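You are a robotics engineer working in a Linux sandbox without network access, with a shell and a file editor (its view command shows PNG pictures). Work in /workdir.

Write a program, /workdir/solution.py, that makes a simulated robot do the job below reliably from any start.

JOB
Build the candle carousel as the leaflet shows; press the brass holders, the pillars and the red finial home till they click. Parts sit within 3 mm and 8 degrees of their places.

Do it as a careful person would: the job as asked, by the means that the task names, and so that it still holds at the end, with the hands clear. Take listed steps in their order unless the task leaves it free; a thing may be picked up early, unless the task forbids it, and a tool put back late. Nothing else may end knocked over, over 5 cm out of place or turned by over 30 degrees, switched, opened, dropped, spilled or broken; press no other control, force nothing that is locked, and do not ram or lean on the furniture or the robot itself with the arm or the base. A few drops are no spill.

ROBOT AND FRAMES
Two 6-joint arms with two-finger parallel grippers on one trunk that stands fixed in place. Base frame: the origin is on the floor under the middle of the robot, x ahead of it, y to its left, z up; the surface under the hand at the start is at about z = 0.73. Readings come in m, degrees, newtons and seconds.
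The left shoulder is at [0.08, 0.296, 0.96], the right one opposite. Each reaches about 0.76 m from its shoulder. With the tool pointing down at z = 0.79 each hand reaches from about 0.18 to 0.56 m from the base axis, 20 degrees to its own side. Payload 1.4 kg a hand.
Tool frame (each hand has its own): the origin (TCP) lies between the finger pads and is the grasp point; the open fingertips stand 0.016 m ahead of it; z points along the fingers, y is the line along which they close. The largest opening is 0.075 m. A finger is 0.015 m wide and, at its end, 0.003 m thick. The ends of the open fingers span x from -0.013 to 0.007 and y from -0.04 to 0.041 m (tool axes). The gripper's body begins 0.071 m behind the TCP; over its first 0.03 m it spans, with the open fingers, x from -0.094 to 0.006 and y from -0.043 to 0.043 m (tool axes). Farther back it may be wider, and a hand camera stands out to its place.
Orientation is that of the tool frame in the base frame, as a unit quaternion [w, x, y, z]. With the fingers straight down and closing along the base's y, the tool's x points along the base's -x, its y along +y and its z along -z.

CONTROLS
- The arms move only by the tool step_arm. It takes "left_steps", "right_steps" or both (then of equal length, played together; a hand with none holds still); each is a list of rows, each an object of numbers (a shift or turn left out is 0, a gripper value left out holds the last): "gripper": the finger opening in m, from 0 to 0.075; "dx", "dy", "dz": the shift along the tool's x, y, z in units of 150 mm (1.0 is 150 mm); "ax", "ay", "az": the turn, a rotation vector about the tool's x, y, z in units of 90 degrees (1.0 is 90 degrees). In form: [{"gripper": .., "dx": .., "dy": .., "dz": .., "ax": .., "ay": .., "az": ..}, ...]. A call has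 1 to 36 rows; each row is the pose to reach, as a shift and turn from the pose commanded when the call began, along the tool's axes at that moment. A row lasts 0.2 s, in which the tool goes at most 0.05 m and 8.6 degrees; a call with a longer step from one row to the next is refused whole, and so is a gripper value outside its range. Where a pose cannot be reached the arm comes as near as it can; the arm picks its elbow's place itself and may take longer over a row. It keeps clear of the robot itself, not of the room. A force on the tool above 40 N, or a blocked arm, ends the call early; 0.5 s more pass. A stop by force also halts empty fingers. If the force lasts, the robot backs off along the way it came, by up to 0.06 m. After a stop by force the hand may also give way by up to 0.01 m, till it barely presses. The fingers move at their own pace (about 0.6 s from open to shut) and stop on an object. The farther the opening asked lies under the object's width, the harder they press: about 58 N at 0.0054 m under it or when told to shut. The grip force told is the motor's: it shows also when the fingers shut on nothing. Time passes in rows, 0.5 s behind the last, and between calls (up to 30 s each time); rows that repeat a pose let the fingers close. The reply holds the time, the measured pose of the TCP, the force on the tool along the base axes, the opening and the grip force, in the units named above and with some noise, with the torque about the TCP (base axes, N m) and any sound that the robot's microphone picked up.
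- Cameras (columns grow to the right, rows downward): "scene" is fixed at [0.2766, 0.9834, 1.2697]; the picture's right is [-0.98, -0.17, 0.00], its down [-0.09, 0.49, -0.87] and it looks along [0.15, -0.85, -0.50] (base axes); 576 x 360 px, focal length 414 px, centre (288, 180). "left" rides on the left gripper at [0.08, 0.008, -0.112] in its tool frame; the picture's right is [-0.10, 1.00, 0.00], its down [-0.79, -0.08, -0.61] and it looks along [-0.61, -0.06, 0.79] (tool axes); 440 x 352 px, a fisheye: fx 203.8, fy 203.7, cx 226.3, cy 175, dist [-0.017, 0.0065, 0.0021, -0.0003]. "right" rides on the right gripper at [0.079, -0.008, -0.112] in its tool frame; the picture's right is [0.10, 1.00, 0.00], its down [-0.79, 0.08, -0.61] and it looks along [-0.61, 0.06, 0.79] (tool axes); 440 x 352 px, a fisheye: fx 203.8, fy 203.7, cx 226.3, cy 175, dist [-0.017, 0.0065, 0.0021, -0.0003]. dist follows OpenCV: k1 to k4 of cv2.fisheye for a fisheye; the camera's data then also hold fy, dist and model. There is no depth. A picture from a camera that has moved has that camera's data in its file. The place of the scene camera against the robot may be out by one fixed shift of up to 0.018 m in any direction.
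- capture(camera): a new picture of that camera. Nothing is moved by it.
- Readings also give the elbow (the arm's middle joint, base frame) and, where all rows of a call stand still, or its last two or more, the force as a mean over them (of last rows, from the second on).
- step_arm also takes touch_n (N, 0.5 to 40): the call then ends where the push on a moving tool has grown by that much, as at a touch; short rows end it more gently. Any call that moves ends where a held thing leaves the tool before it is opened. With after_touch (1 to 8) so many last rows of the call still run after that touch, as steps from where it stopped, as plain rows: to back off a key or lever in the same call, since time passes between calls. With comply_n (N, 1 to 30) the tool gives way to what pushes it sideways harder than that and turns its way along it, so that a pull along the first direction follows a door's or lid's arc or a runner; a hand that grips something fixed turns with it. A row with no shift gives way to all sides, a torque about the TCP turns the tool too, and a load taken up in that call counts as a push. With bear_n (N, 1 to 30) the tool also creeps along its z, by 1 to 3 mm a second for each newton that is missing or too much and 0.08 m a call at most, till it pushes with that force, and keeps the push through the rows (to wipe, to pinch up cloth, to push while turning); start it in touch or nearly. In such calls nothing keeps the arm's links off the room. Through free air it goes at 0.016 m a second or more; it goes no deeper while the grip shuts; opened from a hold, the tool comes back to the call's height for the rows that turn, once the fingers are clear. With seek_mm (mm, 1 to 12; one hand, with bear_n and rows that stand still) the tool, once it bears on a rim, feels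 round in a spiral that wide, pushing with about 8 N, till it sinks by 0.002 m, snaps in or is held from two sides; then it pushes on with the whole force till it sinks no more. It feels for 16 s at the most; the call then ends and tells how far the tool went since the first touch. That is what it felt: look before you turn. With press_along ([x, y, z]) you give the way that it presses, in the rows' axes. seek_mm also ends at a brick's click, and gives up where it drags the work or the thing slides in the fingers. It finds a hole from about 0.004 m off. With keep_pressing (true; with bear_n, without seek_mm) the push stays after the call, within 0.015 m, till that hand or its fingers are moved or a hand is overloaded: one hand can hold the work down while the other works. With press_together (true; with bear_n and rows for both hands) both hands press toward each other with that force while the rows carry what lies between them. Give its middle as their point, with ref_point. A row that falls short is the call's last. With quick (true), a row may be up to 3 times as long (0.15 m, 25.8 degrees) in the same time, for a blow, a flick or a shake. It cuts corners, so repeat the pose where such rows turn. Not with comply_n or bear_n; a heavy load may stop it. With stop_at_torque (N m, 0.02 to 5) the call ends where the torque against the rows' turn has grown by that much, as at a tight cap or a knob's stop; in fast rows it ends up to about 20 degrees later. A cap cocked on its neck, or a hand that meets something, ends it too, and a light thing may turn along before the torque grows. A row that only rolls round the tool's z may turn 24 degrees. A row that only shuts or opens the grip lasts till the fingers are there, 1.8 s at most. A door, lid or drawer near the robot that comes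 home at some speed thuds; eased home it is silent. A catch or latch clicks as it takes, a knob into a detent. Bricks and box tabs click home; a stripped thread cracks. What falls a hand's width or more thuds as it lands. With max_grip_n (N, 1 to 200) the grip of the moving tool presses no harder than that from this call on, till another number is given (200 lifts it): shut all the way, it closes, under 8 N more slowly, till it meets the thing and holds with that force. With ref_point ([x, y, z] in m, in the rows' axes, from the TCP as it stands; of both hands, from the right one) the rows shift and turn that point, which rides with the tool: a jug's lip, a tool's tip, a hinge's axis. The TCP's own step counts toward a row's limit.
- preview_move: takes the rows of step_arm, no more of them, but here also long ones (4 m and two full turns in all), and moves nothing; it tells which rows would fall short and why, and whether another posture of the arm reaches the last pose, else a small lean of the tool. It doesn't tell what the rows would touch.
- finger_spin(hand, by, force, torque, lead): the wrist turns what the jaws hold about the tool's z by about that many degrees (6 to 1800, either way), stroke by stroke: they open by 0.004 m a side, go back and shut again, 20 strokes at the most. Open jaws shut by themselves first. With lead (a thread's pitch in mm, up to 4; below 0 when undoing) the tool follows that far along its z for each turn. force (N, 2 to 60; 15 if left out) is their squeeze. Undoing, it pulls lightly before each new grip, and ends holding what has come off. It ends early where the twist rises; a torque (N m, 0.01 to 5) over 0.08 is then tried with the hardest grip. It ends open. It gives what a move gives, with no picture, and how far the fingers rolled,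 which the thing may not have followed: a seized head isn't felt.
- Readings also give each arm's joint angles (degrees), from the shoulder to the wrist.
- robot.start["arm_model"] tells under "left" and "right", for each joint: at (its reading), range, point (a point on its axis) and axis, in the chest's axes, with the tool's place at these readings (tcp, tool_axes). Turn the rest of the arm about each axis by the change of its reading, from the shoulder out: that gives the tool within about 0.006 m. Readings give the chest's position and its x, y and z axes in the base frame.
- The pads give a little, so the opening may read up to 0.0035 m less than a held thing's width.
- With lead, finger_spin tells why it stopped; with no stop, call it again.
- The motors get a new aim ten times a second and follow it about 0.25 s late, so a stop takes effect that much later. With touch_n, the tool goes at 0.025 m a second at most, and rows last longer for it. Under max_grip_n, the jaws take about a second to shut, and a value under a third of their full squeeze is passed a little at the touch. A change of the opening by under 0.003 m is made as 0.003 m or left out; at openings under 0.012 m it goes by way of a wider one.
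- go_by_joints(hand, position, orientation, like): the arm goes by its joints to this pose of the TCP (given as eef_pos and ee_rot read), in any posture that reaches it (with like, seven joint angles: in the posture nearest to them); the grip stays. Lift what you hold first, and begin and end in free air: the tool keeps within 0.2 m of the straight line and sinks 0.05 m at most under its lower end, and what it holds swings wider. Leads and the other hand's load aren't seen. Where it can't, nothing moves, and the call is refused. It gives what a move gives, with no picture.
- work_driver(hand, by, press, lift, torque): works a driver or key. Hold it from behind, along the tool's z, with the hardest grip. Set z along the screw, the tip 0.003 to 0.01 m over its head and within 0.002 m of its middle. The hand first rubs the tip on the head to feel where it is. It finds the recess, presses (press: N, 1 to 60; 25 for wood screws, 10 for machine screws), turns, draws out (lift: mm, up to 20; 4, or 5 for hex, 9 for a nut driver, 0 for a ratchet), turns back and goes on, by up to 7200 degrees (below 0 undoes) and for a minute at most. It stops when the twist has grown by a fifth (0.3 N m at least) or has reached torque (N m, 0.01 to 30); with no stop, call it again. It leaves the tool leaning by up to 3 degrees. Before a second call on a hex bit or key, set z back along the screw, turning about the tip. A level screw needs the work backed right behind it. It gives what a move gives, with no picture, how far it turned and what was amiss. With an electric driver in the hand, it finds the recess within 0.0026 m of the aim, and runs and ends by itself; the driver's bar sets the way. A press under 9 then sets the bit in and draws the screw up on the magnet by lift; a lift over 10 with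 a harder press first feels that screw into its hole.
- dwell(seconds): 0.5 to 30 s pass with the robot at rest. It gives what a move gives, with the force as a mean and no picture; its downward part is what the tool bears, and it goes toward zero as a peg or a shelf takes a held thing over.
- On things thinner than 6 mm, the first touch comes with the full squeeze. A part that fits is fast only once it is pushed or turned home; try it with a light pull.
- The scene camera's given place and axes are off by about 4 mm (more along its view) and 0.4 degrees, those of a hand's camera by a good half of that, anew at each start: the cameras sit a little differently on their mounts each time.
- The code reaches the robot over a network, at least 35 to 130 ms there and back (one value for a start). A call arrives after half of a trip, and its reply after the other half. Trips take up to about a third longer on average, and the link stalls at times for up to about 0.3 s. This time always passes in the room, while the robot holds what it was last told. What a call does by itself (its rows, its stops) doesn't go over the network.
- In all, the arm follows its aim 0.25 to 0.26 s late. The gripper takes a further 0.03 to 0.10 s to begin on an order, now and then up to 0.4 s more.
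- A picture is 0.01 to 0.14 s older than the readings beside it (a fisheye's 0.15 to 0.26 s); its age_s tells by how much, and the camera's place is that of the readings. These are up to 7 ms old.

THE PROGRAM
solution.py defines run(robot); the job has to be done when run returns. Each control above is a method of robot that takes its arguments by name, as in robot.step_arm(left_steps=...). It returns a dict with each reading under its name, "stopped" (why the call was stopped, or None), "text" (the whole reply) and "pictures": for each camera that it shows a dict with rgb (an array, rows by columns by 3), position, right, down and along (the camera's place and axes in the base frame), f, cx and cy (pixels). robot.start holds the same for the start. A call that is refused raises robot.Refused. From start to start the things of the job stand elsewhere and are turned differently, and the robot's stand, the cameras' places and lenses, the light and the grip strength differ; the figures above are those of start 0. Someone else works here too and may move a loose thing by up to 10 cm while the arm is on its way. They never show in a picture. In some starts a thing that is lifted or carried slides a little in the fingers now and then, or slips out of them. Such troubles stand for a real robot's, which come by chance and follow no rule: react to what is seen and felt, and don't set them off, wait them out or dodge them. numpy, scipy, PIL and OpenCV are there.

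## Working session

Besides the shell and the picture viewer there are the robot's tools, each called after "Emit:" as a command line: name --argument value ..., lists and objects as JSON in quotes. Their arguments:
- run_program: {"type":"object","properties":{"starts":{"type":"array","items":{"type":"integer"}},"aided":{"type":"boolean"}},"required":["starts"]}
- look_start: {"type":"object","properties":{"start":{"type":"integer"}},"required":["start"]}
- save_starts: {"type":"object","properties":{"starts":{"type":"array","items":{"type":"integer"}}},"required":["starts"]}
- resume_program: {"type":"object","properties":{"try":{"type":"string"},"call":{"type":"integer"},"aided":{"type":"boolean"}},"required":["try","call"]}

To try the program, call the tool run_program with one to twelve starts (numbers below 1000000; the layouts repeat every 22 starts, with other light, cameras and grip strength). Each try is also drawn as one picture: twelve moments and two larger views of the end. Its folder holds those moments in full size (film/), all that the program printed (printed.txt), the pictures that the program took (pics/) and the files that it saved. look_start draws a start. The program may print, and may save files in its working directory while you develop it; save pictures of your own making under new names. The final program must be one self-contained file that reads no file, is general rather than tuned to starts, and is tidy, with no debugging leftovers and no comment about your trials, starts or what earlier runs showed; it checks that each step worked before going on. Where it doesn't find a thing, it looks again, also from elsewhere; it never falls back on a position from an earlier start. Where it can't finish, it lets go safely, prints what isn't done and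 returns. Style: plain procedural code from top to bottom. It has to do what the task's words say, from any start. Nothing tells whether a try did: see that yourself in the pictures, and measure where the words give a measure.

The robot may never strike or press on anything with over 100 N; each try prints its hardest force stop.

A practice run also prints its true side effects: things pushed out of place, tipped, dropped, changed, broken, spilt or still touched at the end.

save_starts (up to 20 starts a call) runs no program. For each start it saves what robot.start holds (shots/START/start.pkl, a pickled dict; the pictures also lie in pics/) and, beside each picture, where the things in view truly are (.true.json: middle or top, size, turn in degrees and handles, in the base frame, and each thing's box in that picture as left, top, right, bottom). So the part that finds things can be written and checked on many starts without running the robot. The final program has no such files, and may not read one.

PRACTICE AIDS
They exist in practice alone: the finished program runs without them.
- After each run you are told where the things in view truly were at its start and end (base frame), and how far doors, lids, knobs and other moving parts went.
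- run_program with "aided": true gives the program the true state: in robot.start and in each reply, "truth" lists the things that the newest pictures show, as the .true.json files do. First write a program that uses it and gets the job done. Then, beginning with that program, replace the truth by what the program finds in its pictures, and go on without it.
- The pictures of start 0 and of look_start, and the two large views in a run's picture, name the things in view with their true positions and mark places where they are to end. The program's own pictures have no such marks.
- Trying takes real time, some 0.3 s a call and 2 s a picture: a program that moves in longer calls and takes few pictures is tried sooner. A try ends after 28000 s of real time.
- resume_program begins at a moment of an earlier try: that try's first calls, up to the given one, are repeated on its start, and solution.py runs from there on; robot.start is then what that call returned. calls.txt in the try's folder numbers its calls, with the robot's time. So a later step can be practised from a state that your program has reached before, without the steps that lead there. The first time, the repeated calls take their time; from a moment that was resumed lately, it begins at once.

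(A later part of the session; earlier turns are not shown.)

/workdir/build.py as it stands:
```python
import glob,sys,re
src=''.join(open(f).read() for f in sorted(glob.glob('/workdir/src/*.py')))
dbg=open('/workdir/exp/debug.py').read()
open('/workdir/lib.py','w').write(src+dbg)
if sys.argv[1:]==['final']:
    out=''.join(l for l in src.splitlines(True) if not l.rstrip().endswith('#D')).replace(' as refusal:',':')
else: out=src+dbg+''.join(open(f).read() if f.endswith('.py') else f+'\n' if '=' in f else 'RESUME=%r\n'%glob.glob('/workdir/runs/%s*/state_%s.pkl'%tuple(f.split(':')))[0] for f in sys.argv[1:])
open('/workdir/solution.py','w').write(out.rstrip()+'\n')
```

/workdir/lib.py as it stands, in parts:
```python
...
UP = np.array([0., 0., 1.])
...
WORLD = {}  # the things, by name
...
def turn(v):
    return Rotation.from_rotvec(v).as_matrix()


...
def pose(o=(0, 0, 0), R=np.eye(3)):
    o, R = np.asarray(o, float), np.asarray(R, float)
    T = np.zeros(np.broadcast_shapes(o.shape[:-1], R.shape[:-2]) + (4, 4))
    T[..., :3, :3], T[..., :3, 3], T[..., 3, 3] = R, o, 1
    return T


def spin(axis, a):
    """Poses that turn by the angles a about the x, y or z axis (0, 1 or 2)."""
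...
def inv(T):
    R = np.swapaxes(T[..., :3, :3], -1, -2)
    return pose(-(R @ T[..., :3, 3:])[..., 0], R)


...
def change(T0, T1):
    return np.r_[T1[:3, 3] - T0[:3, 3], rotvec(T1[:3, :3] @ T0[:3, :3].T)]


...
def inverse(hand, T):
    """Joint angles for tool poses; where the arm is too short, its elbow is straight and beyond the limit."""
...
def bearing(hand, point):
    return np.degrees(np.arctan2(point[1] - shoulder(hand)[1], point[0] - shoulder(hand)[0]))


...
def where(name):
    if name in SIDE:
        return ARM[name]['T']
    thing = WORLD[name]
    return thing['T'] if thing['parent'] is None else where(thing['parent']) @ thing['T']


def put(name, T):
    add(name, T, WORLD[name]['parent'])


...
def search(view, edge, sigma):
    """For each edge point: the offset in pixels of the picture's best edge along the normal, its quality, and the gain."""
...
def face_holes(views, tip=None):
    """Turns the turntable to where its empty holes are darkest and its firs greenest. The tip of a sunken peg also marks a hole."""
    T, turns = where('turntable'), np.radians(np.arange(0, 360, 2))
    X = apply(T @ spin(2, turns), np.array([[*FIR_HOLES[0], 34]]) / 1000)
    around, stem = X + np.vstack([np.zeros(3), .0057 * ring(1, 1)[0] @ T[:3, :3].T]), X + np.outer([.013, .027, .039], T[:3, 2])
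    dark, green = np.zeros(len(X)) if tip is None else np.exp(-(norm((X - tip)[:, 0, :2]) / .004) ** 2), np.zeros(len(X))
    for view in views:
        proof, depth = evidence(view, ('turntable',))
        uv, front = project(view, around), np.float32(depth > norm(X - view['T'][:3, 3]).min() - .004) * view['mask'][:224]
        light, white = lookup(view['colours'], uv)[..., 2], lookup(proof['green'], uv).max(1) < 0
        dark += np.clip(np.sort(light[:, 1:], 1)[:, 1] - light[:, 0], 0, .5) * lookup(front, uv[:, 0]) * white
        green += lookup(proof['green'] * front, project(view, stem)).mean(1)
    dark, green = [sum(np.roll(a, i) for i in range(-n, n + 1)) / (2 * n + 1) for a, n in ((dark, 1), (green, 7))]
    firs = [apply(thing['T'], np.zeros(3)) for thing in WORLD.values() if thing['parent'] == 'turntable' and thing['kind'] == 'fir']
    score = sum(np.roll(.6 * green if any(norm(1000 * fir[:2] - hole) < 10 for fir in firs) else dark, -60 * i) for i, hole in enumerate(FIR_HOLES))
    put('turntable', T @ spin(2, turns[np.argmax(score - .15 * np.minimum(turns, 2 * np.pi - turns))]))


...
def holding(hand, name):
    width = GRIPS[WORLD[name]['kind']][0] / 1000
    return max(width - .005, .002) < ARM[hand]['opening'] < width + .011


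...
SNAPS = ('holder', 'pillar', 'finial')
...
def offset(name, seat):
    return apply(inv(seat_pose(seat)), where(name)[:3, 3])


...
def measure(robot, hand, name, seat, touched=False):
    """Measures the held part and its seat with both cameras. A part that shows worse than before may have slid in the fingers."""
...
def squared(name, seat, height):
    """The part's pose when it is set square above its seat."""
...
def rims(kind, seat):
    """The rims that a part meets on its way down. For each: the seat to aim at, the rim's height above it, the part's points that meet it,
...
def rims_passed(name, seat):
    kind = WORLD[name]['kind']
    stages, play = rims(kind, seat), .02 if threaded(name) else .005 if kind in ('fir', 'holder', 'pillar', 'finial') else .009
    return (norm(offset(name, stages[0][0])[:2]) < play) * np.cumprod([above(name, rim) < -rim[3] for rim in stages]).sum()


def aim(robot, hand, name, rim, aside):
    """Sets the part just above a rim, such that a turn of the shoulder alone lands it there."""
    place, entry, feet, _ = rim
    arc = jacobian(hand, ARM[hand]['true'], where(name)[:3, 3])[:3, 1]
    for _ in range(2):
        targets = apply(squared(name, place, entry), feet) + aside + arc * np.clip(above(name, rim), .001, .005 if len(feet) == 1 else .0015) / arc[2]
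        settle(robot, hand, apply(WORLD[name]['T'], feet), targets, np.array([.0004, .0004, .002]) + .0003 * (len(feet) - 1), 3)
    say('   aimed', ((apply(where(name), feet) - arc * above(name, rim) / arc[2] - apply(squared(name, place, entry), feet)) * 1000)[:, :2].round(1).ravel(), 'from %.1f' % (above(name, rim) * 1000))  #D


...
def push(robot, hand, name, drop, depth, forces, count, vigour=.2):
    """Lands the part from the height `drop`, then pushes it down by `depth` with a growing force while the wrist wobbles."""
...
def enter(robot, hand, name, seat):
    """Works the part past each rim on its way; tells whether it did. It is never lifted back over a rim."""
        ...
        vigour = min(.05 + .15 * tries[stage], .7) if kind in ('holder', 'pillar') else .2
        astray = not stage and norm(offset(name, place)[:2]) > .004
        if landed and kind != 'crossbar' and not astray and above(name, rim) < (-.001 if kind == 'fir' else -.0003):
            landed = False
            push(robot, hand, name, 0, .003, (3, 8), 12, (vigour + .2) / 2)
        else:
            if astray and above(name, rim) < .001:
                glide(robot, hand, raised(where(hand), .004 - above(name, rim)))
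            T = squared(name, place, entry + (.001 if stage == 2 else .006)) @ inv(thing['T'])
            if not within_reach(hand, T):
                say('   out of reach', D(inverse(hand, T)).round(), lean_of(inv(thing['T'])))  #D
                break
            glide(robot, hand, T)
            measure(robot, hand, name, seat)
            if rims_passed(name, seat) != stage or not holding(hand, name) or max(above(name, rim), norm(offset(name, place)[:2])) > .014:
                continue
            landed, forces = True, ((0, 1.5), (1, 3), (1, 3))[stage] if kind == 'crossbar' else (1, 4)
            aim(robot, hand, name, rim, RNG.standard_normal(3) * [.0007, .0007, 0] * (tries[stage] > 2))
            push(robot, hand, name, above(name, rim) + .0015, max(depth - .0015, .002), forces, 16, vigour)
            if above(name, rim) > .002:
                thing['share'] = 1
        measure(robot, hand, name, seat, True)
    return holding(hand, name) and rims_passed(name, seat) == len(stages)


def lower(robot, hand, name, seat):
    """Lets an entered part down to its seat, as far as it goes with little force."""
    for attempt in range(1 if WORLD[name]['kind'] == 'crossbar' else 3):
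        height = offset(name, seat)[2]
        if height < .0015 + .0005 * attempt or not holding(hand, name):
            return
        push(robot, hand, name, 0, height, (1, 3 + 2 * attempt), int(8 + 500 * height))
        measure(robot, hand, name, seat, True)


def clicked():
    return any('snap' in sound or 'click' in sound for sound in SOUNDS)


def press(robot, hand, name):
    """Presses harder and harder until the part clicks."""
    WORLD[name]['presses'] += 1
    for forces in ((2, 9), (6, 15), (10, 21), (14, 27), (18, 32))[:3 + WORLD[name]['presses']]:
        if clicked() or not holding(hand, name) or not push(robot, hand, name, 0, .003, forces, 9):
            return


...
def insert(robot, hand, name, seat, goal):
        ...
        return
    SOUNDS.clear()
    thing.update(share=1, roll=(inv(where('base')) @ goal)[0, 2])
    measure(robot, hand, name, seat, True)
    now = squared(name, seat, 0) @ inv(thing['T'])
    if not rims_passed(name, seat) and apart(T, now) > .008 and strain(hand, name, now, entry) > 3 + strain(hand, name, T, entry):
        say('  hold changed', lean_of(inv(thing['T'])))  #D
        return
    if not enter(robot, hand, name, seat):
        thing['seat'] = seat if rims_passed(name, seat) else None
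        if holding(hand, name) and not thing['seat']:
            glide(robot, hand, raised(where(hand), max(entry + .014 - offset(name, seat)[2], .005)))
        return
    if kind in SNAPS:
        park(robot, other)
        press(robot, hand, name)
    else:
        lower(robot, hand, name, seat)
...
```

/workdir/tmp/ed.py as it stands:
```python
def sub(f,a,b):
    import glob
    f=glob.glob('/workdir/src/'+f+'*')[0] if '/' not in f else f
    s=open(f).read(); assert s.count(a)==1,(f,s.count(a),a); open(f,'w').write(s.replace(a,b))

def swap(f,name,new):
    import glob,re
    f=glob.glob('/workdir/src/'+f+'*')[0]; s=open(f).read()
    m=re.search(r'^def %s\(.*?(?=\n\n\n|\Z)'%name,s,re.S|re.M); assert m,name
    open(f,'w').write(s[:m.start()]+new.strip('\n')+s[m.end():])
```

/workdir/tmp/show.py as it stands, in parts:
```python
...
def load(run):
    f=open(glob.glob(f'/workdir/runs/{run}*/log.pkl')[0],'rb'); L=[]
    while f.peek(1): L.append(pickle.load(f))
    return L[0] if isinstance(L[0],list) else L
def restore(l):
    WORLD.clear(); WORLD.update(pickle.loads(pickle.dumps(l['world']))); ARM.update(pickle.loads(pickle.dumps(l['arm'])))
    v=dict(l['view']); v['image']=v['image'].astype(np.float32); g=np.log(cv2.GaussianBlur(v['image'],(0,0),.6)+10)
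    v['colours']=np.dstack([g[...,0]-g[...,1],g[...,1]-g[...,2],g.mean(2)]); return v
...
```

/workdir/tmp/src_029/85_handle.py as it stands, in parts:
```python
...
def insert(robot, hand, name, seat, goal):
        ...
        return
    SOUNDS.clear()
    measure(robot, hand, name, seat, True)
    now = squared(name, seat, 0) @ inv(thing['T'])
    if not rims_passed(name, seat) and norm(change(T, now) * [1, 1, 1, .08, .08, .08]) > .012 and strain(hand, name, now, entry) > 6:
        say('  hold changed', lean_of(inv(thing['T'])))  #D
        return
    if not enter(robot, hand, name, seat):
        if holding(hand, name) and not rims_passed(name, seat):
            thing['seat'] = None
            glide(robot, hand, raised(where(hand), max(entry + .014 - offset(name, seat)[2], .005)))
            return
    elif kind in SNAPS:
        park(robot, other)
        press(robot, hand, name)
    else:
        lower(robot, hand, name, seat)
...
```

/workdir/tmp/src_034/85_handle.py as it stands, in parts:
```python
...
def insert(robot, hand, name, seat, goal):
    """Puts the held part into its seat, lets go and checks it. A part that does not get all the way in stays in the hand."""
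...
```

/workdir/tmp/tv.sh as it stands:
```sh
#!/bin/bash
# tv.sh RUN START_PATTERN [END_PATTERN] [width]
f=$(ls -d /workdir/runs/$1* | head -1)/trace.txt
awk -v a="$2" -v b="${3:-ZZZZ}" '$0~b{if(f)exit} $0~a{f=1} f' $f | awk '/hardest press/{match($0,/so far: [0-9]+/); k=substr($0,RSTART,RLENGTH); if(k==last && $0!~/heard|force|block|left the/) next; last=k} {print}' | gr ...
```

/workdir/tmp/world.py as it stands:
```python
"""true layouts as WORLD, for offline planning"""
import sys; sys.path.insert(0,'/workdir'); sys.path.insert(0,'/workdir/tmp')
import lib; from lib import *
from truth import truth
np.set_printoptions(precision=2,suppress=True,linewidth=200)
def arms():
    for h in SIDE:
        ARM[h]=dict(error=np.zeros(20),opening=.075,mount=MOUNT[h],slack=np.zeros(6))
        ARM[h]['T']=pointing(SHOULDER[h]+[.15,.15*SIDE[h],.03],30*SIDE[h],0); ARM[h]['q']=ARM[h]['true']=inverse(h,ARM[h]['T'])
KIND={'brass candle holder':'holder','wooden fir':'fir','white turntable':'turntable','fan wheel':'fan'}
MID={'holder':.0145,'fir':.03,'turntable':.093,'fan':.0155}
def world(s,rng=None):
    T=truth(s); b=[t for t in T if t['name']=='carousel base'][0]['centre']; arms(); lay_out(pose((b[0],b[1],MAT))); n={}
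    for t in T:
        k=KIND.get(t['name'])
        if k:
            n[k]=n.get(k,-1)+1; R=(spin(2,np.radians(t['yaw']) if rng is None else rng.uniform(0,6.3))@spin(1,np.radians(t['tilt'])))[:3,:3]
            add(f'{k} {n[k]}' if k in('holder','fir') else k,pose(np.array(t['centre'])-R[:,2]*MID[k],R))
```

```bash
cd /workdir && grep -n "FIR\|LOST\|put away" runs/034_start160/trace.txt | cut -c1-120 | head -30; tmp/tv.sh 034_start160 "FIR fir" "CANDLE" 150 | head -130
```

```text
187: 765/111 FIR fir 2 [-31.   0.  27.] cost 0.7
207: 878/124 FIR fir 0 [16. 27. 27.] cost 1.4
233: 976/137   put away fir 0 True
239: 993/139 FIR fir 1 [ 16. -27.  27.] cost 1.2
242:1006/140 LOST fir 1 [ -19. -247.   -0.] t0 h-163
246:1016/142 FIR fir 1 [ 16. -27.  27.] cost 2.0
269:1117/153   put away fir 1 True
273:1138/155 LOST fir 1 [ 45. 164.   7.] t10 h-48
277:1154/157 FIR fir 0 [16. 27. 27.] cost 3.6
289:1208/162 FIR fir 0 [16. 27. 27.] cost 2.6
310:1331/175 FIR fir 1 [ 16. -27.  27.] cost 3.7
324:1382/180 FIR fir 1 [ 16. -27.  27.] cost 2.7
 765/111 FIR fir 2 [-31. 0. 27.] cost 0.7
 765/111 plan fir 2 [-189. -96. -0.] t0 h164 cost 0.7 left lean -7/-0 at [ 0. 0. 27.]
 774/112 examine fir 2 4 lead 0.66 t0:0.68+0.43 t0:0.68+0.42 t90:0.17+0.12 t99:0.19+0.08
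 780/113 at fir 2 share 0.67 cover 0.63 [ 0.2 0. -0.2 0. 0.2 0. ] miss [-1.81 0.53 0.02]
 787/114 examine fir 2 1 lead 1.03 t0:0.75+0.56 t1:0.74+0.56 t2:0.69+0.57 t3:0.70+0.54
 787/114 held fir 2 opening 24.5 share 0.73 moved [-1.2 0. -1.2 0.1 0.2 0. ] lean -6/-0 at [-1. -0. 26.]
 787/114 carry fir 2 cost 0.7 to seat
 799/116 examine fir 2 2 lead 0.90 t2:0.56+0.66 t2:0.55+0.67 t2:0.55+0.67 t6:0.37+0.64
 799/116 measure 0.54 off [ 1.7 -2.4 33.4] tilt [0.1 1.6] F [-4. 3. -0.] TT [0.4 0.3] 
 804/118 measure 0.53 off [-1. 1.4 12. ] tilt [-0.2 -1. ] F [ 1. -0. 2.] TT [0.5 0.1] 
 806/118 aimed [-0.3 0.3] from 5.1
 812/118 pushed 4 N reads [-1.9 1.3 -2.2] F [-2. 1. 4.]
 813/120 measure 0.55 off [-0.3 0. 0.3] tilt [ 4.3 -0.6] F [ 1. -0. -1.] TT [-2.8 -0.6] 
 820/122 SEATED? fir 2 click False share 0.57 off [-0.2 -0.1 -0.7] tilt [0.4 0.8]
 820/122 hole at -117
 841/123 spindle left opening 7.3 F [ 0.5 -0.5 0.1]
 872/123 turned 110 miss [-0.3 0.5 -0.5 0.9 0.1 -0.4] F [-3.6 3.3 -0.2]
 878/124 hole at -10
 878/124 FIR fir 0 [16. 27. 27.] cost 1.4
 878/124 plan fir 0 [ -20. -247. -0.] t0 h-122 cost 1.4 right lean 42/-0 at [-1. -2. 26.]
 895/125 examine fir 0 1 lead 0.53 t0:0.72+-0.38
 901/126 at fir 0 share 0.70 cover -0.31 [ 0.6 0.4 -0.2 0.4 -0.5 -0. ] miss [ 0.2 -1.96 -2.6 ]
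 909/127 examine fir 0 1 lead 0.52 t1:0.63+-0.21 t1:0.60+-0.21 t2:0.59+-0.21 t1:0.58+-0.21
 909/127 held fir 0 opening 24.5 share 0.59 moved [ 0.1 -0.5 -0.5 0.9 0.4 -0.9] lean 41/1 at [-2. -0. 25.]
 909/127 carry fir 0 cost 1.3 to seat
 926/129 examine fir 0 2 lead 0.55 t3:0.56+-0.02 t3:0.52+-0.02 t4:0.51+-0.02 t3:0.50+-0.02
 926/129 measure 0.52 off [-1.3 -0.7 30.3] tilt [1. 2.7] F [-3. -1. 1.] TT [-0.2 -1.6] 
 931/131 measure 0.55 off [ 0.8 -55.4 11.5] tilt [0.2 0.1] F [-3. -3. 0.] TT [-0.1 -1.5] 
 931/131 out of reach [39. 45. 86. 12. 17. 25.] lean 40/1 at [-1. 0. 24.]
 940/131 carry fir 0 cost 1.3 to seat
 946/133 examine fir 0 2 lead 0.51 t1:0.55+-0.10 t2:0.53+-0.09 t2:0.51+-0.09 t1:0.49+-0.10
 946/133 measure 0.52 off [ 0.5 -56. 26.7] tilt [-0. 0.] F [ 2. 2. -1.] TT [-0.2 -1.4] 
 946/133 hold changed lean 40/1 at [-1. 0. 25.]
 955/133 carry fir 0 cost 1.3 to seat
 961/135 examine fir 0 2 lead 0.50 t3:0.54+-0.08 t2:0.52+-0.09 t2:0.51+-0.09 t2:0.49+-0.09
 961/135 measure 0.49 off [ 0.8 -55.4 26.9] tilt [ 0.6 -0.4] F [ 2. 4. -0.] TT [-0.2 -1.4] 
 961/135 hold changed lean 40/0 at [-1. 0. 24.]
 969/135 carry fir 0 cost 1.3 to seat
 976/137 examine fir 0 2 lead 0.44 t2:0.49+-0.09 t3:0.48+-0.09 t3:0.47+-0.09 t2:0.47+-0.10
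 976/137 measure 0.49 off [ -0.4 -55.7 29.5] tilt [ 1. -0.3] F [ 1. 1. -2.] TT [-0.2 -1.4] 
 976/137 hold changed lean 41/0 at [-0. 0. 24.]
 976/137 put away fir 0 True
 981/138 examine fir 0 1 lead 0.83 t20:0.67+0.32 t21:0.67+0.32 t20:0.66+0.31 t20:0.63+0.31
 993/138 laid fir 0 [-136. -61. 12.] t19 h24
 993/139 examine fir 0 1 lead 0.23 t90:0.51+0.56 t102:0.51+0.42 t90:0.36+0.42 t88:0.33+0.45
 993/139 hole at -10
 993/139 FIR fir 1 [ 16. -27. 27.] cost 1.2
 993/139 plan fir 1 [ -19. -247. -0.] t0 h-163 cost 1.2 right lean 42/-0 at [-1. -2. 26.]
1006/140 examine fir 1 1 lead -0.42 t0:0.06+-0.97
1006/140 LOST fir 1 [ -19. -247. -0.] t0 h-163
1016/142 examine fir 1 2 lead 0.45 t0:0.51+0.34 t90:0.22+0.03 t102:0.21+-0.08
1016/142 hole at -10
1016/142 FIR fir 1 [ 16. -27. 27.] cost 2.0
1016/142 plan fir 1 [-198. -267. -12.] t0 h76 cost 2.0 left lean 42/-0 at [-0. 2. 26.]
1034/143 examine fir 1 3 lead 0.57 t0:0.63+0.68 t0:0.60+0.68 t100:0.22+0.35 t90:0.19+0.16
1041/144 at fir 1 share 0.61 cover 0.11 [ 0.1 -1.5 -0.5 0.2 -0. 0. ] miss [-2.01 0.99 -0.91]
1048/145 examine fir 1 1 lead 0.63 t1:0.58+0.11 t1:0.56+0.09 t1:0.55+0.10 t2:0.55+0.09
1048/145 held fir 1 opening 24.1 share 0.55 moved [-1.2 -0.1 -0. 0.1 -1.5 -0.1] lean 41/-1 at [-2. 0. 27.]
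1048/145 carry fir 1 cost 1.1 to seat
1061/147 examine fir 1 2 lead 0.56 t0:0.53+0.07 t1:0.51+0.07 t1:0.49+0.07 t1:0.49+0.07
1061/147 measure 0.49 off [-3.1 53.5 36.3] tilt [ 0.9 -1.1] F [-2. 0. 1.] TT [-0.6 -1.7] 
1061/147 hold changed lean 42/-0 at [-1. 0. 26.]
1070/147 carry fir 1 cost 1.1 to seat
1078/149 examine fir 1 2 lead 0.47 t1:0.48+-0.02 t1:0.45+-0.00 t1:0.45+-0.01 t2:0.42+-0.00
1078/149 examine fir 1 2 lead 0.17 t1:0.49+-0.02 t4:0.43+-0.01 t54:0.27+0.07 t35:0.26+0.01
1078/149 measure 0.46 off [ 1.6 52.5 30. ] tilt [ 0.1 -1.1] F [-0. 1. 2.] TT [-0.5 -1.7] 
1078/149 hold changed lean 42/-0 at [-2. 0. 27.]
1090/149 carry fir 1 cost 1.2 to seat
1098/151 examine fir 1 2 lead 0.50 t2:0.51+-0.02 t2:0.47+-0.03 t2:0.47+-0.04 t2:0.45+-0.03
1098/151 measure 0.48 off [ 2.1 53.8 29.1] tilt [-0.3 -0.5] F [ 2. -1. -1.] TT [-0.5 -1.7] 
1098/151 hold changed lean 43/-0 at [-2. 0. 27.]
1108/151 carry fir 1 cost 1.2 to seat
1117/153 examine fir 1 2 lead 0.48 t2:0.50+-0.04 t2:0.45+-0.03 t3:0.44+-0.04 t3:0.44+-0.05
1117/153 measure 0.47 off [ 3.6 52.2 31.3] tilt [0.5 1.4] F [ 2. -1. -1.] TT [-0.4 -1.6] 
1117/153 hold changed lean 41/-0 at [-1. 0. 27.]
1117/153 put away fir 1 True
1128/154 examine fir 1 1 lead 0.72 t9:0.59+0.24 t10:0.55+0.24 t8:0.55+0.24 t10:0.54+0.23
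1138/154 laid fir 1 [ 45. 164. 7.] t10 h-48
1138/155 examine fir 1 1 lead -0.18 t11:0.11+-0.58
1138/155 LOST fir 1 [ 45. 164. 7.] t10 h-48
1154/157 examine fir 1 2 lead 0.50 t102:0.59+0.29 t91:0.45+0.22 t91:0.29+0.11 t0:0.24+-0.01
1154/157 hole at -10
1154/157 FIR fir 0 [16. 27. 27.] cost 3.6
1154/157 plan fir 0 [-143. -68. 13.] t90 h18 cost 3.6 right lean 98/0 at [-3. 0. 24.]
1179/158 examine fir 0 2 lead 0.30 t89:0.48+0.64 t89:0.48+0.63 t100:0.43+0.48 t1:0.26+0.48
1183/159 at fir 0 share 0.47 cover 0.34 [ 0.5 0.1 -0.1 0.2 -0.9 0.1] miss [-0.45 -0.41 -2.3 ]
1192/160 examine fir 0 1 lead 0.57 t75:0.58+-0.02 t77:0.56+-0.05 t72:0.52+-0.02 t79:0.53+-0.07
1192/160 held fir 0 opening 24.7 share 0.61 moved [ -0.8 0. 3.7 -0.2 -16.4 0.4] lean 81/1 at [ 1. 0. 21.]
1192/160 carry fir 0 cost 3.7 to rest
1198/161 examine fir 0 1 lead 0.80 t84:0.66+0.28 t83:0.64+0.30 t82:0.61+0.32 t89:0.60+0.24
1208/161 laid fir 0 [-133. -71. 14.] t89 h144
1208/162 examine fir 0 1 lead 0.66 t101:0.73+0.78 t93:0.63+0.72 t92:0.62+0.69 t0:0.28+0.37
1208/162 hole at -10
1208/162 FIR fir 0 [16. 27. 27.] cost 2.6
1208/162 plan fir 0 [-138. -73. 17.] t101 h141 cost 2.6 right lean 63/-0 at [-3. -0. 25.]
1213/163 examine fir 0 2 lead 0.68 t100:0.75+0.76 t100:0.75+0.76 t95:0.67+0.75 t0:0.25+0.41
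1218/164 at fir 0 share 0.74 cover 0.73 [-0.1 -0. -0.2 0.2 0.3 -0. ] miss [ 3.49 -0.81 -2.61]
1225/165 examine fir 0 1 lead 1.00 t98:0.70+0.60 t99:0.67+0.58 t95:0.57+0.59 t100:0.54+0.58
1225/165 held fir 0 opening 24.1 share 0.70 moved [-1.6 0.9 2.7 -0.6 -1.6 0.6] lean 62/-1 at [-6. -0. 25.]
1225/165 carry fir 0 cost 2.4 to seat
1240/167 examine fir 0 2 lead 0.37 t4:0.41+-0.08 t0:0.38+-0.09 t1:0.37+-0.09 t1:0.36+-0.09
1240/167 examine fir 0 2 lead 0.15 t3:0.48+-0.09 t5:0.40+-0.09 t2:0.38+-0.10 t101:0.30+-0.03
1240/167 measure 0.44 off [-0.3 4.8 30.4] tilt [ 0.6 -3.6] F [-0. -0. 0.] TT [-0.2 -1.7] 
1249/169 measure 0.41 off [-0.7 0.9 10.9] tilt [0.5 0.7] F [ 1. -0. 1.] TT [-0.2 -1.5] 
1258/169 aimed [-0.6 -0.6] from 5.9
1263/169 pushed 4 N reads [-2.6 4.5 -2.2] F [-1. -0. 4.]
1264/171 measure 0.43 off [ 1.5 1.2 -0.2] tilt [-0.9 -2.9] F [ 1. 1. -1.] TT [-2.9 -1.2] 
1271/173 SEATED? fir 0 click False share 0.53 off [ 0.3 0.6 -0.5] tilt [0.1 0.5]
1271/173 hole at -123
1295/174 spindle left opening 7.3 F [ 0.6 -0.8 0.2]
1325/174 turned 110 miss [-0.3 0.5 -0.3 0.8 0. -0.2] F [-3.7 3.3 -0.1]
1331/175 hole at -12
1331/175 FIR fir 1 [ 16. -27. 27.] cost 3.7
1331/175 plan fir 1 [ 55. 151. 18.] t102 h-50 cost 3.7 left lean 112/-0 at [-3. 0. 19.]
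1346/176 examine fir 1 3 lead 0.88 t103:0.58+0.60 t102:0.57+0.60 t94:0.44+0.55
1351/177 at fir 1 share 0.46 cover 0.41 [-0.1 0.1 0. -0.3 -0.3 0.2] miss [-2.3 0.5 -3.9]
1360/178 examine fir 1 1 lead 0.46 t100:0.44+0.04 t101:0.45+0.01 t99:0.42+0.03 t103:0.42+0.00
1360/178 examine fir 1 1 lead 0.19 t100:0.44+0.02 t101:0.43+-0.00 t102:0.39+-0.01 t58:0.41+-0.31
1360/178 held fir 1 opening 24.5 share 0.41 moved [-1. 0.6 0.6 0.1 -1.5 0.7] lean 110/-0 at [-1. -0. 18.]
1360/178 carry fir 1 cost 3.7 to rest
1370/179 examine fir 1 1 lead 0.55 t92:0.46+0.19 t91:0.44+0.22 t91:0.41+0.22 t89:0.38+0.23
1370/179 examine fir 1 1 lead 0.26 t93:0.50+0.19 t103:0.43+0.26 t91:0.46+0.18 t138:0.31+0.05
1382/179 laid fir 1 [-59. 313. 17.] t90 h104
1382/180 examine fir 1 1 lead 0.83 t101:0.59+0.48 t93:0.42+0.38 t93:0.39+0.38
1382/180 hole at -12
1382/180 FIR fir 1 [ 16. -27. 27.] cost 2.7
1382/180 plan fir 1 [-51. 321. 17.] t101 h106 cost 2.7 left lean 63/0 at [-3. -0. 25.]
1390/181 examine fir 1 2 lead 0.76 t101:0.62+0.66 t101:0.62+0.65 t94:0.52+0.62 t0:0.17+0.05
1395/182 at fir 1 share 0.61 cover 0.72 [-0.1 -0.1 -0.2 0.5 0.1 -0.2] miss [ 0.28 -1.39 -1.91]
1402/183 examine fir 1 1 lead 0.85 t97:0.60+0.51 t94:0.58+0.51 t98:0.58+0.50 t92:0.50+0.49
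```

```bash
cd /workdir && cat tmp/show.py tmp/ed.py; cat exp/full.py | head -120
```

```text
"""show.py run out half zoom idx[:name] ...   crops of logged views with the model's edges; half=0 -> whole picture"""
import sys,pickle,glob; sys.path.insert(0,'/workdir')
from lib import *
def load(run):
    f=open(glob.glob(f'/workdir/runs/{run}*/log.pkl')[0],'rb'); L=[]
    while f.peek(1): L.append(pickle.load(f))
    return L[0] if isinstance(L[0],list) else L
def restore(l):
    WORLD.clear(); WORLD.update(pickle.loads(pickle.dumps(l['world']))); ARM.update(pickle.loads(pickle.dumps(l['arm'])))
    v=dict(l['view']); v['image']=v['image'].astype(np.float32); g=np.log(cv2.GaussianBlur(v['image'],(0,0),.6)+10)
    v['colours']=np.dstack([g[...,0]-g[...,1],g[...,1]-g[...,2],g.mean(2)]); return v
def paint(v,half,k,name=None,dots=True,text=''):
    im=cv2.resize(v['image'].astype(np.uint8)[...,::-1],None,fx=k,fy=k,interpolation=cv2.INTER_CUBIC)
    if dots:
        scene=bodies(VISIBLE); e=edges(v,scene,[i for i,b in enumerate(scene) if b['role']!='backdrop'],2)
        for p in project(v,e['X']): cv2.circle(im,tuple(np.round((p+.5)*k-.5).astype(int)),int(k>3),(255,255,0),-1)
    if half:
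        if isinstance(name,str) and name not in WORLD: name=None
        u=project(v,apply(where(name),SHAPES[WORLD[name]['kind']][0]['middle'])) if isinstance(name,str) else project(v,np.array(name)) if name is not None else np.array([226,150])
        im=cv2.getRectSubPix(im,(int(2*half*k),)*2,tuple((u+.5)*k))
    else: im=im[:int(235*k)]
    im=im[::-1,::-1].copy(); cv2.putText(im,text,(3,12),0,.45,(0,255,255),1); return im
def sheet(ims,cols,out='/workdir/tmp/a.png'):
    ims=list(ims)
    while len(ims)%cols and len(ims)>cols: ims.append(ims[0]*0)
    cv2.imwrite(out,np.vstack([np.hstack(ims[i:i+cols]) for i in range(0,len(ims),cols)]))
if __name__=='__main__':
    L=load(sys.argv[1])
    if len(sys.argv)==2: print([(i,l['tag']) for i,l in enumerate(L)]); sys.exit()
    cols,half,k=int(sys.argv[2]),float(sys.argv[3]),float(sys.argv[4]); ims=[]
    for a in sys.argv[5:]:
        i,_,name=a.partition(':'); dots=not i.endswith('n'); i=int(i.rstrip('n')); v=restore(L[i])
        ims.append(paint(v,half,k,name.replace('_',' ') or None,dots,f"{i} {L[i]['tag']}"))
    sheet(ims,cols)
def sub(f,a,b):
    import glob
    f=glob.glob('/workdir/src/'+f+'*')[0] if '/' not in f else f
    s=open(f).read(); assert s.count(a)==1,(f,s.count(a),a); open(f,'w').write(s.replace(a,b))

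def swap(f,name,new):
    import glob,re
    f=glob.glob('/workdir/src/'+f+'*')[0]; s=open(f).read()
    m=re.search(r'^def %s\(.*?(?=\n\n\n|\Z)'%name,s,re.S|re.M); assert m,name
    open(f,'w').write(s[:m.start()]+new.strip('\n')+s[m.end():])
_run=run
RESUME=None
def run(robot):
    import traceback
    NOW['file']=open('trace.txt','w'); t=time.time(); robot=Counted(robot)
    try:
        if RESUME: load_state(RESUME); NOW['calls']=int(RESUME.split('_')[-1][:-4]); assemble(robot)
        else: _run(robot)
    except Exception: say(traceback.format_exc()); print(traceback.format_exc()[-600:])
    dump(); print('seated',sum(t['seated'] for t in WORLD.values()),'of 17; robot time %.0f'%NOW['t'],'cpu %.0f'%time.process_time(),'wall %.0f'%(time.time()-t))
```

```bash
cd /workdir && python tmp/show.py 034_start160 4 45 3.4 127n:turntable 128n:turntable 129n:turntable 130n:turntable 127:turntable 128:turntable 129:turntable 130:turntable
```

```text
(no output)
```

View /workdir/tmp/a.png

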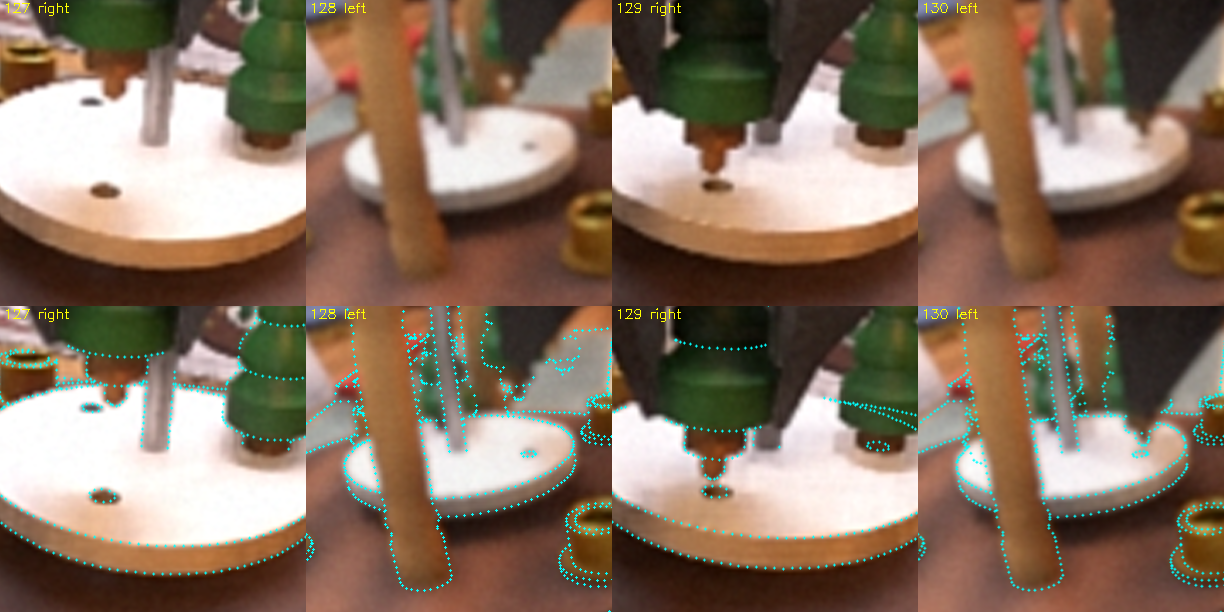

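```bash
cd /workdir && cat > tmp/j1.py <<'E'
import sys,pickle,glob; sys.path.insert(0,'/workdir/tmp')
from show import *
from multiprocessing import Pool
def one(d):
    run=d.split('/')[-1]; L=load(run+'/'[:0]) if 0 else None
    f=open(d+'/log.pkl','rb'); L=[]
    while f.peek(1): L.append(pickle.load(f))
    out=[]; prev=None
    for i,l in enumerate(L):
        W=l['world']
        if 'turntable' in W and W['turntable']['seated']:
            y=np.degrees(np.arctan2(W['turntable']['T'][1,0],W['turntable']['T'][0,0]))
            n=sum(t['kind']=='fir' and t['seated'] for t in W.values())
            if prev is not None:
                dy=(y-prev+180)%360-180
                if abs(dy)>25: out.append('%d:%+.0f(%d)'%(i,dy,n))
            prev=y
    return run+' '+' '.join(out)
with Pool(6) as p:
    for s in p.map(one,sorted(glob.glob('/workdir/runs/03[1-4]_*'))): print(s)
E
nproc; time python tmp/j1.py
```

```text
2
031_start101 118:-104(1) 131:-115(2)
031_start102 124:-100(1) 137:-101(2)
031_start104 106:+109(1) 119:+102(2)
031_start106 124:-99(1) 137:-115(2)
031_start108 99:-101(1) 112:-117(2)
031_start109 107:-100(1) 120:-111(2)
031_start89 141:-104(1) 157:-115(2)
031_start90 113:+104(1) 126:+109(2)
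031_start93 111:+95(1) 126:+94(2)
031_start94 116:-101(1) 129:-110(2)
031_start95 141:-100(1) 154:-116(2)
031_start98 90:-30(0) 103:-105(1) 116:-105(2) 118:-30(2)
032_start110 136:-30(0) 149:-116(1) 162:-124(2)
032_start113 152:-30(0) 165:-114(1) 178:-115(2)
032_start114 132:-106(1) 145:-121(2)
032_start115 108:+92(1) 123:+93(2)
032_start118 127:+94(1) 140:+100(2) 142:+29(2)
032_start119 155:+116(1) 168:+118(2)
032_start121 
032_start122 120:-30(0) 133:+115(1) 146:+120(2)
032_start125 131:-104(1) 144:-121(2)
032_start126 157:+105(1) 170:+120(2)
032_start127 130:-30(0) 143:-115(1) 156:-120(2)
032_start129 139:-31(0) 152:-95(1) 165:-92(2) 167:-49(2)
033_start132 150:+114(1) 163:+117(2)
033_start133 97:-104(1) 110:-116(2)
033_start135 114:-29(0) 127:-113(1) 145:-115(2)
033_start136 105:-116(1) 118:-122(2)
033_start137 123:-95(1) 136:-95(2) 138:-40(2)
033_start140 100:-100(1) 113:-100(2) 115:-35(2)
033_start141 107:+109(1) 122:+119(2)
033_start143 114:+114(1) 127:+118(2)
033_start145 151:-105(1) 164:-116(2)
033_start147 133:-106(1) 146:-119(2)
033_start151 119:-30(0) 132:-100(1) 145:-99(2) 147:-34(2)
033_start152 97:-102(1) 110:-114(2)
034_start156 105:+105(1) 118:+109(2)
034_start157 109:+113(1) 122:+115(2)
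034_start160 123:+108(1) 129:+120(1) 145:-120(1) 174:+111(2)
034_start161 117:-105(1) 130:-116(2)
034_start164 127:-35(0) 140:-106(1) 153:-106(2)
034_start165 163:-102(1) 176:-122(2)
034_start166 92:-29(0) 107:-117(1) 120:-121(2)
034_start168 116:-101(1) 129:-100(2)
034_start170 157:+112(1) 170:+121(2)
034_start171 86:-30(0) 99:+113(1) 112:+119(2)
034_start172 172:-101(1) 185:-116(2)
034_start175 108:-106(1) 121:-103(2)
real	0m19.321s
user	0m1.845s
sys	0m3.090s
```

```bash
cd /workdir && cp -r src tmp/src_ctx14a && cat > tmp/p14.py <<'E'
import sys; sys.path.insert(0,'/workdir/tmp')
from ed import *
sub('72','''    put('turntable', T @ spin(2, turns[np.argmax(score - .15 * np.minimum(turns, 2 * np.pi - turns))]))''',
'''    away = np.minimum(turns, 2 * np.pi - turns)
    NOW['holes'] = score  #D
    put('turntable', T @ spin(2, turns[np.argmax(score - .15 * away - .8 * (away > 1.1))]))''')
sub('85','''def aim(robot, hand, name, rim, aside):''','''def entered(name, seat):
    return rims_passed(name, seat) == len(rims(WORLD[name]['kind'], seat))


def poised(hand, name, seat, height):
    """The tool pose that sets the part square above a seat. Rather than stretch the arm straight, a round part is left leaning a little."""
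    goal, leans = squared(name, seat, height), np.radians([0] if WORLD[name]['kind'] == 'crossbar' else [0, -1, -2, -3])
    across = turn(UP * np.radians(bearing(hand, goal[:3, 3])))[:, 1]
    T = pose(goal[:3, 3], turn(np.outer(leans, across)) @ goal[:3, :3]) @ inv(WORLD[name]['T'])
    return T[np.argmax(np.minimum(inverse(hand, T)[:, 2], np.radians(36)))]


def aim(robot, hand, name, rim, aside):''')
sub('85','''            T = squared(name, place, entry + (.001 if stage == 2 else .006)) @ inv(thing['T'])''','''            T = poised(hand, name, place, entry + (.001 if stage == 2 else .006))''')
sub('85','''    return holding(hand, name) and rims_passed(name, seat) == len(stages)''','''    return holding(hand, name) and entered(name, seat)''')
swap('85','lower','''
def lower(robot, hand, name, seat):
    """Lets an entered part down to its seat, as far as it goes with little force; tells whether it is still in there."""
    for attempt in range(1 if WORLD[name]['kind'] == 'crossbar' else 3):
        height = offset(name, seat)[2]
        if height < .0015 + .0005 * attempt or not holding(hand, name):
            return True
        push(robot, hand, name, 0, height, (1, 3 + 2 * attempt), int(8 + 500 * height))
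        measure(robot, hand, name, seat, True)
        if holding(hand, name) and not entered(name, seat):
            return False
    return True
''')
sub('85','''    if not enter(robot, hand, name, seat):
''','''    if not enter(robot, hand, name, seat) or kind not in SNAPS and not lower(robot, hand, name, seat):
''')
sub('85','''        press(robot, hand, name)
    else:
        lower(robot, hand, name, seat)
''','''        press(robot, hand, name)
''')
E
python tmp/p14.py && python build.py exp/full.py && cat > tmp/j2.py <<'E'
import sys; sys.path.insert(0,'/workdir/tmp')
from show import *
import lib
L=load('034_start160')
for i in (127,129,145,147):
    v1=restore(L[i]); v2=restore(L[i+1])
    if i in(129,145): put('turntable',where('turntable')@spin(2,np.radians(-120 if i==129 else 120)))
    b=where('turntable'); face_holes([v1,v2]); s=lib.NOW['holes']
    print(i,[round(float(np.roll(s,10-60*k)[:20].max()),2) for k in range(3)], np.degrees(change(b,where('turntable'))[5]).round())
E
python tmp/j2.py; python - <<'E'
import glob,re
# last measure before letting go, for parts that are lowered
import collections
n=collections.Counter()
for f in sorted(glob.glob('/workdir/runs/03[1-4]*/trace.txt')):
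    last=None; kind=None; low=False
    for l in open(f):
        m=re.search(r'measure ([\d.]+) off \[([^\]]*)\]',l)
        if m: last=(l.strip()[:110],[float(x) for x in m.group(2).split()])
        m=re.search(r'SEATED\? (\w+)',l)
        if m and last:
            k=m.group(1); x,y,z=last[1]; n[k]+=1
            play={'fir':5}.get(k,9); top={'fir':3.5,'candle':13.8,'turntable':21.3,'fan':37.8,'crossbar':9}.get(k)
            if top and ((x*x+y*y)**.5>play-1.5 or z>top-1): print(f.split('/')[-2],k,last[0], '|', l.strip()[-70:])
            last=None
print(n)
E
```

```text
127 [0.92, 0.61, -0.24] 2.0
129 [0.17, 0.5, -0.15] -0.0
145 [0.69, -0.55, 1.43] 0.0
147 [1.64, -0.12, 0.17] 0.0
033_start143 crossbar 1524/220    measure 0.73 off [-1.3  9.8 21.3] tilt [-12.8  -0.8] F [-1. -0. -1.] TT [-1.2  3.3] yaw 0.7 open 2 | sbar click False share 0.24 0.73 off [-1.5  9.1 17.8] tilt [-3.2  2.1]
033_start151 crossbar 1880/240    measure 0.69 off [-2.5  0.8 20.7] tilt [-15.9   3.1] F [ 1.  0. -0.] TT [-1.6  0.8] yaw 2.8 open 2 | ar click False share 0.56 0.61 off [-0.3  0.9  7.1] tilt [-12.7  -5.1]
034_start160 fir 1442/189    measure 0.36 off [ 3.5 -1.4 -2.6] tilt [-2.3  1.9] F [-2.  1. -2.] TT [1.4 1.4] | ED? fir 1 click False share 0.54 off [ 0.  -0.2 -0.8] tilt [-0.1 -0. ]
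034_start172 candle 1431/212    measure 0.67 off [11.2 -3.1 17.3] tilt [-3.2  1.1] F [ 1. -0.  0.] TT | le 0 click False share 0.04 0.01 off [-0.   0.2 -0.1] tilt [-0.   0.2]
Counter({'holder': 198, 'candle': 184, 'fir': 140, 'pillar': 96, 'turntable': 47, 'crossbar': 47, 'finial': 46, 'fan': 45})
```

```bash
cd /workdir && cat > tmp/p15.py <<'E'
import sys; sys.path.insert(0,'/workdir/tmp')
from ed import *
sub('72','''    NOW['holes'] = score  #D
''','')
sub('85','''def entered(name, seat):
    return rims_passed(name, seat) == len(rims(WORLD[name]['kind'], seat))


''','')
sub('85','''    return holding(hand, name) and entered(name, seat)''','''    return holding(hand, name) and rims_passed(name, seat) == len(stages)''')
sub('85','''not entered(name, seat):''','''not rims_passed(name, seat):''')
E
python tmp/p15.py && diff -r tmp/src_ctx14a src; python build.py exp/full.py && cat > tmp/j3.py <<'E'
import sys; sys.path.insert(0,'/workdir/tmp')
from show import *
L=load('034_start172'); restore(L[201]); seat=('base',(61,61,24.2))
for T in (squared('candle 0',seat,.022)@inv(WORLD['candle 0']['T']), poised('left','candle 0',seat,.022)):
    print(np.degrees(inverse('left',T)).round(1), np.degrees((T@WORLD['candle 0']['T'])[:2,2]).round(1))
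E
python tmp/j3.py; (time python tmp/sim.py 18 0.03) 2>&1 | tail -8
```

```text
diff -r tmp/src_ctx14a/72_seek.py src/72_seek.py
143c143,144
<     put('turntable', T @ spin(2, turns[np.argmax(score - .15 * np.minimum(turns, 2 * np.pi - turns))]))
---
>     away = np.minimum(turns, 2 * np.pi - turns)
>     put('turntable', T @ spin(2, turns[np.argmax(score - .15 * away - .8 * (away > 1.1))]))
diff -r tmp/src_ctx14a/85_handle.py src/85_handle.py
296a297,304
> def poised(hand, name, seat, height):
>     """The tool pose that sets the part square above a seat. Rather than stretch the arm straight, a round part is left leaning a little."""
>     goal, leans = squared(name, seat, height), np.radians([0] if WORLD[name]['kind'] == 'crossbar' else [0, -1, -2, -3])
>     across = turn(UP * np.radians(bearing(hand, goal[:3, 3])))[:, 1]
>     T = pose(goal[:3, 3], turn(np.outer(leans, across)) @ goal[:3, :3]) @ inv(WORLD[name]['T'])
>     return T[np.argmax(np.minimum(inverse(hand, T)[:, 2], np.radians(36)))]
> 
> 
356c364
<             T = squared(name, place, entry + (.001 if stage == 2 else .006)) @ inv(thing['T'])
---
>             T = poised(hand, name, place, entry + (.001 if stage == 2 else .006))
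374c382
<     """Lets an entered part down to its seat, as far as it goes with little force."""
---
>     """Lets an entered part down to its seat, as far as it goes with little force; tells whether it is still in there."""
378c386
<             return
---
>             return True
380a389,391
>         if holding(hand, name) and not rims_passed(name, seat):
>             return False
>     return True
487c498
<     if not enter(robot, hand, name, seat):
---
>     if not enter(robot, hand, name, seat) or kind not in SNAPS and not lower(robot, hand, name, seat):
495,496d505
<     else:
<         lower(robot, hand, name, seat)
[-14.5  69.6  27.2  66.   -1.8  -3.5] [ 0. -0.]
[-14.5  63.   40.4  57.4  -1.8  -3.5] [-1.9  0.5]
seated 17 of 17; robot time 1391 cpu 200 wall 199
18 truly seated 17

real	3m19.661s
user	3m17.955s
sys	0m1.656s
```

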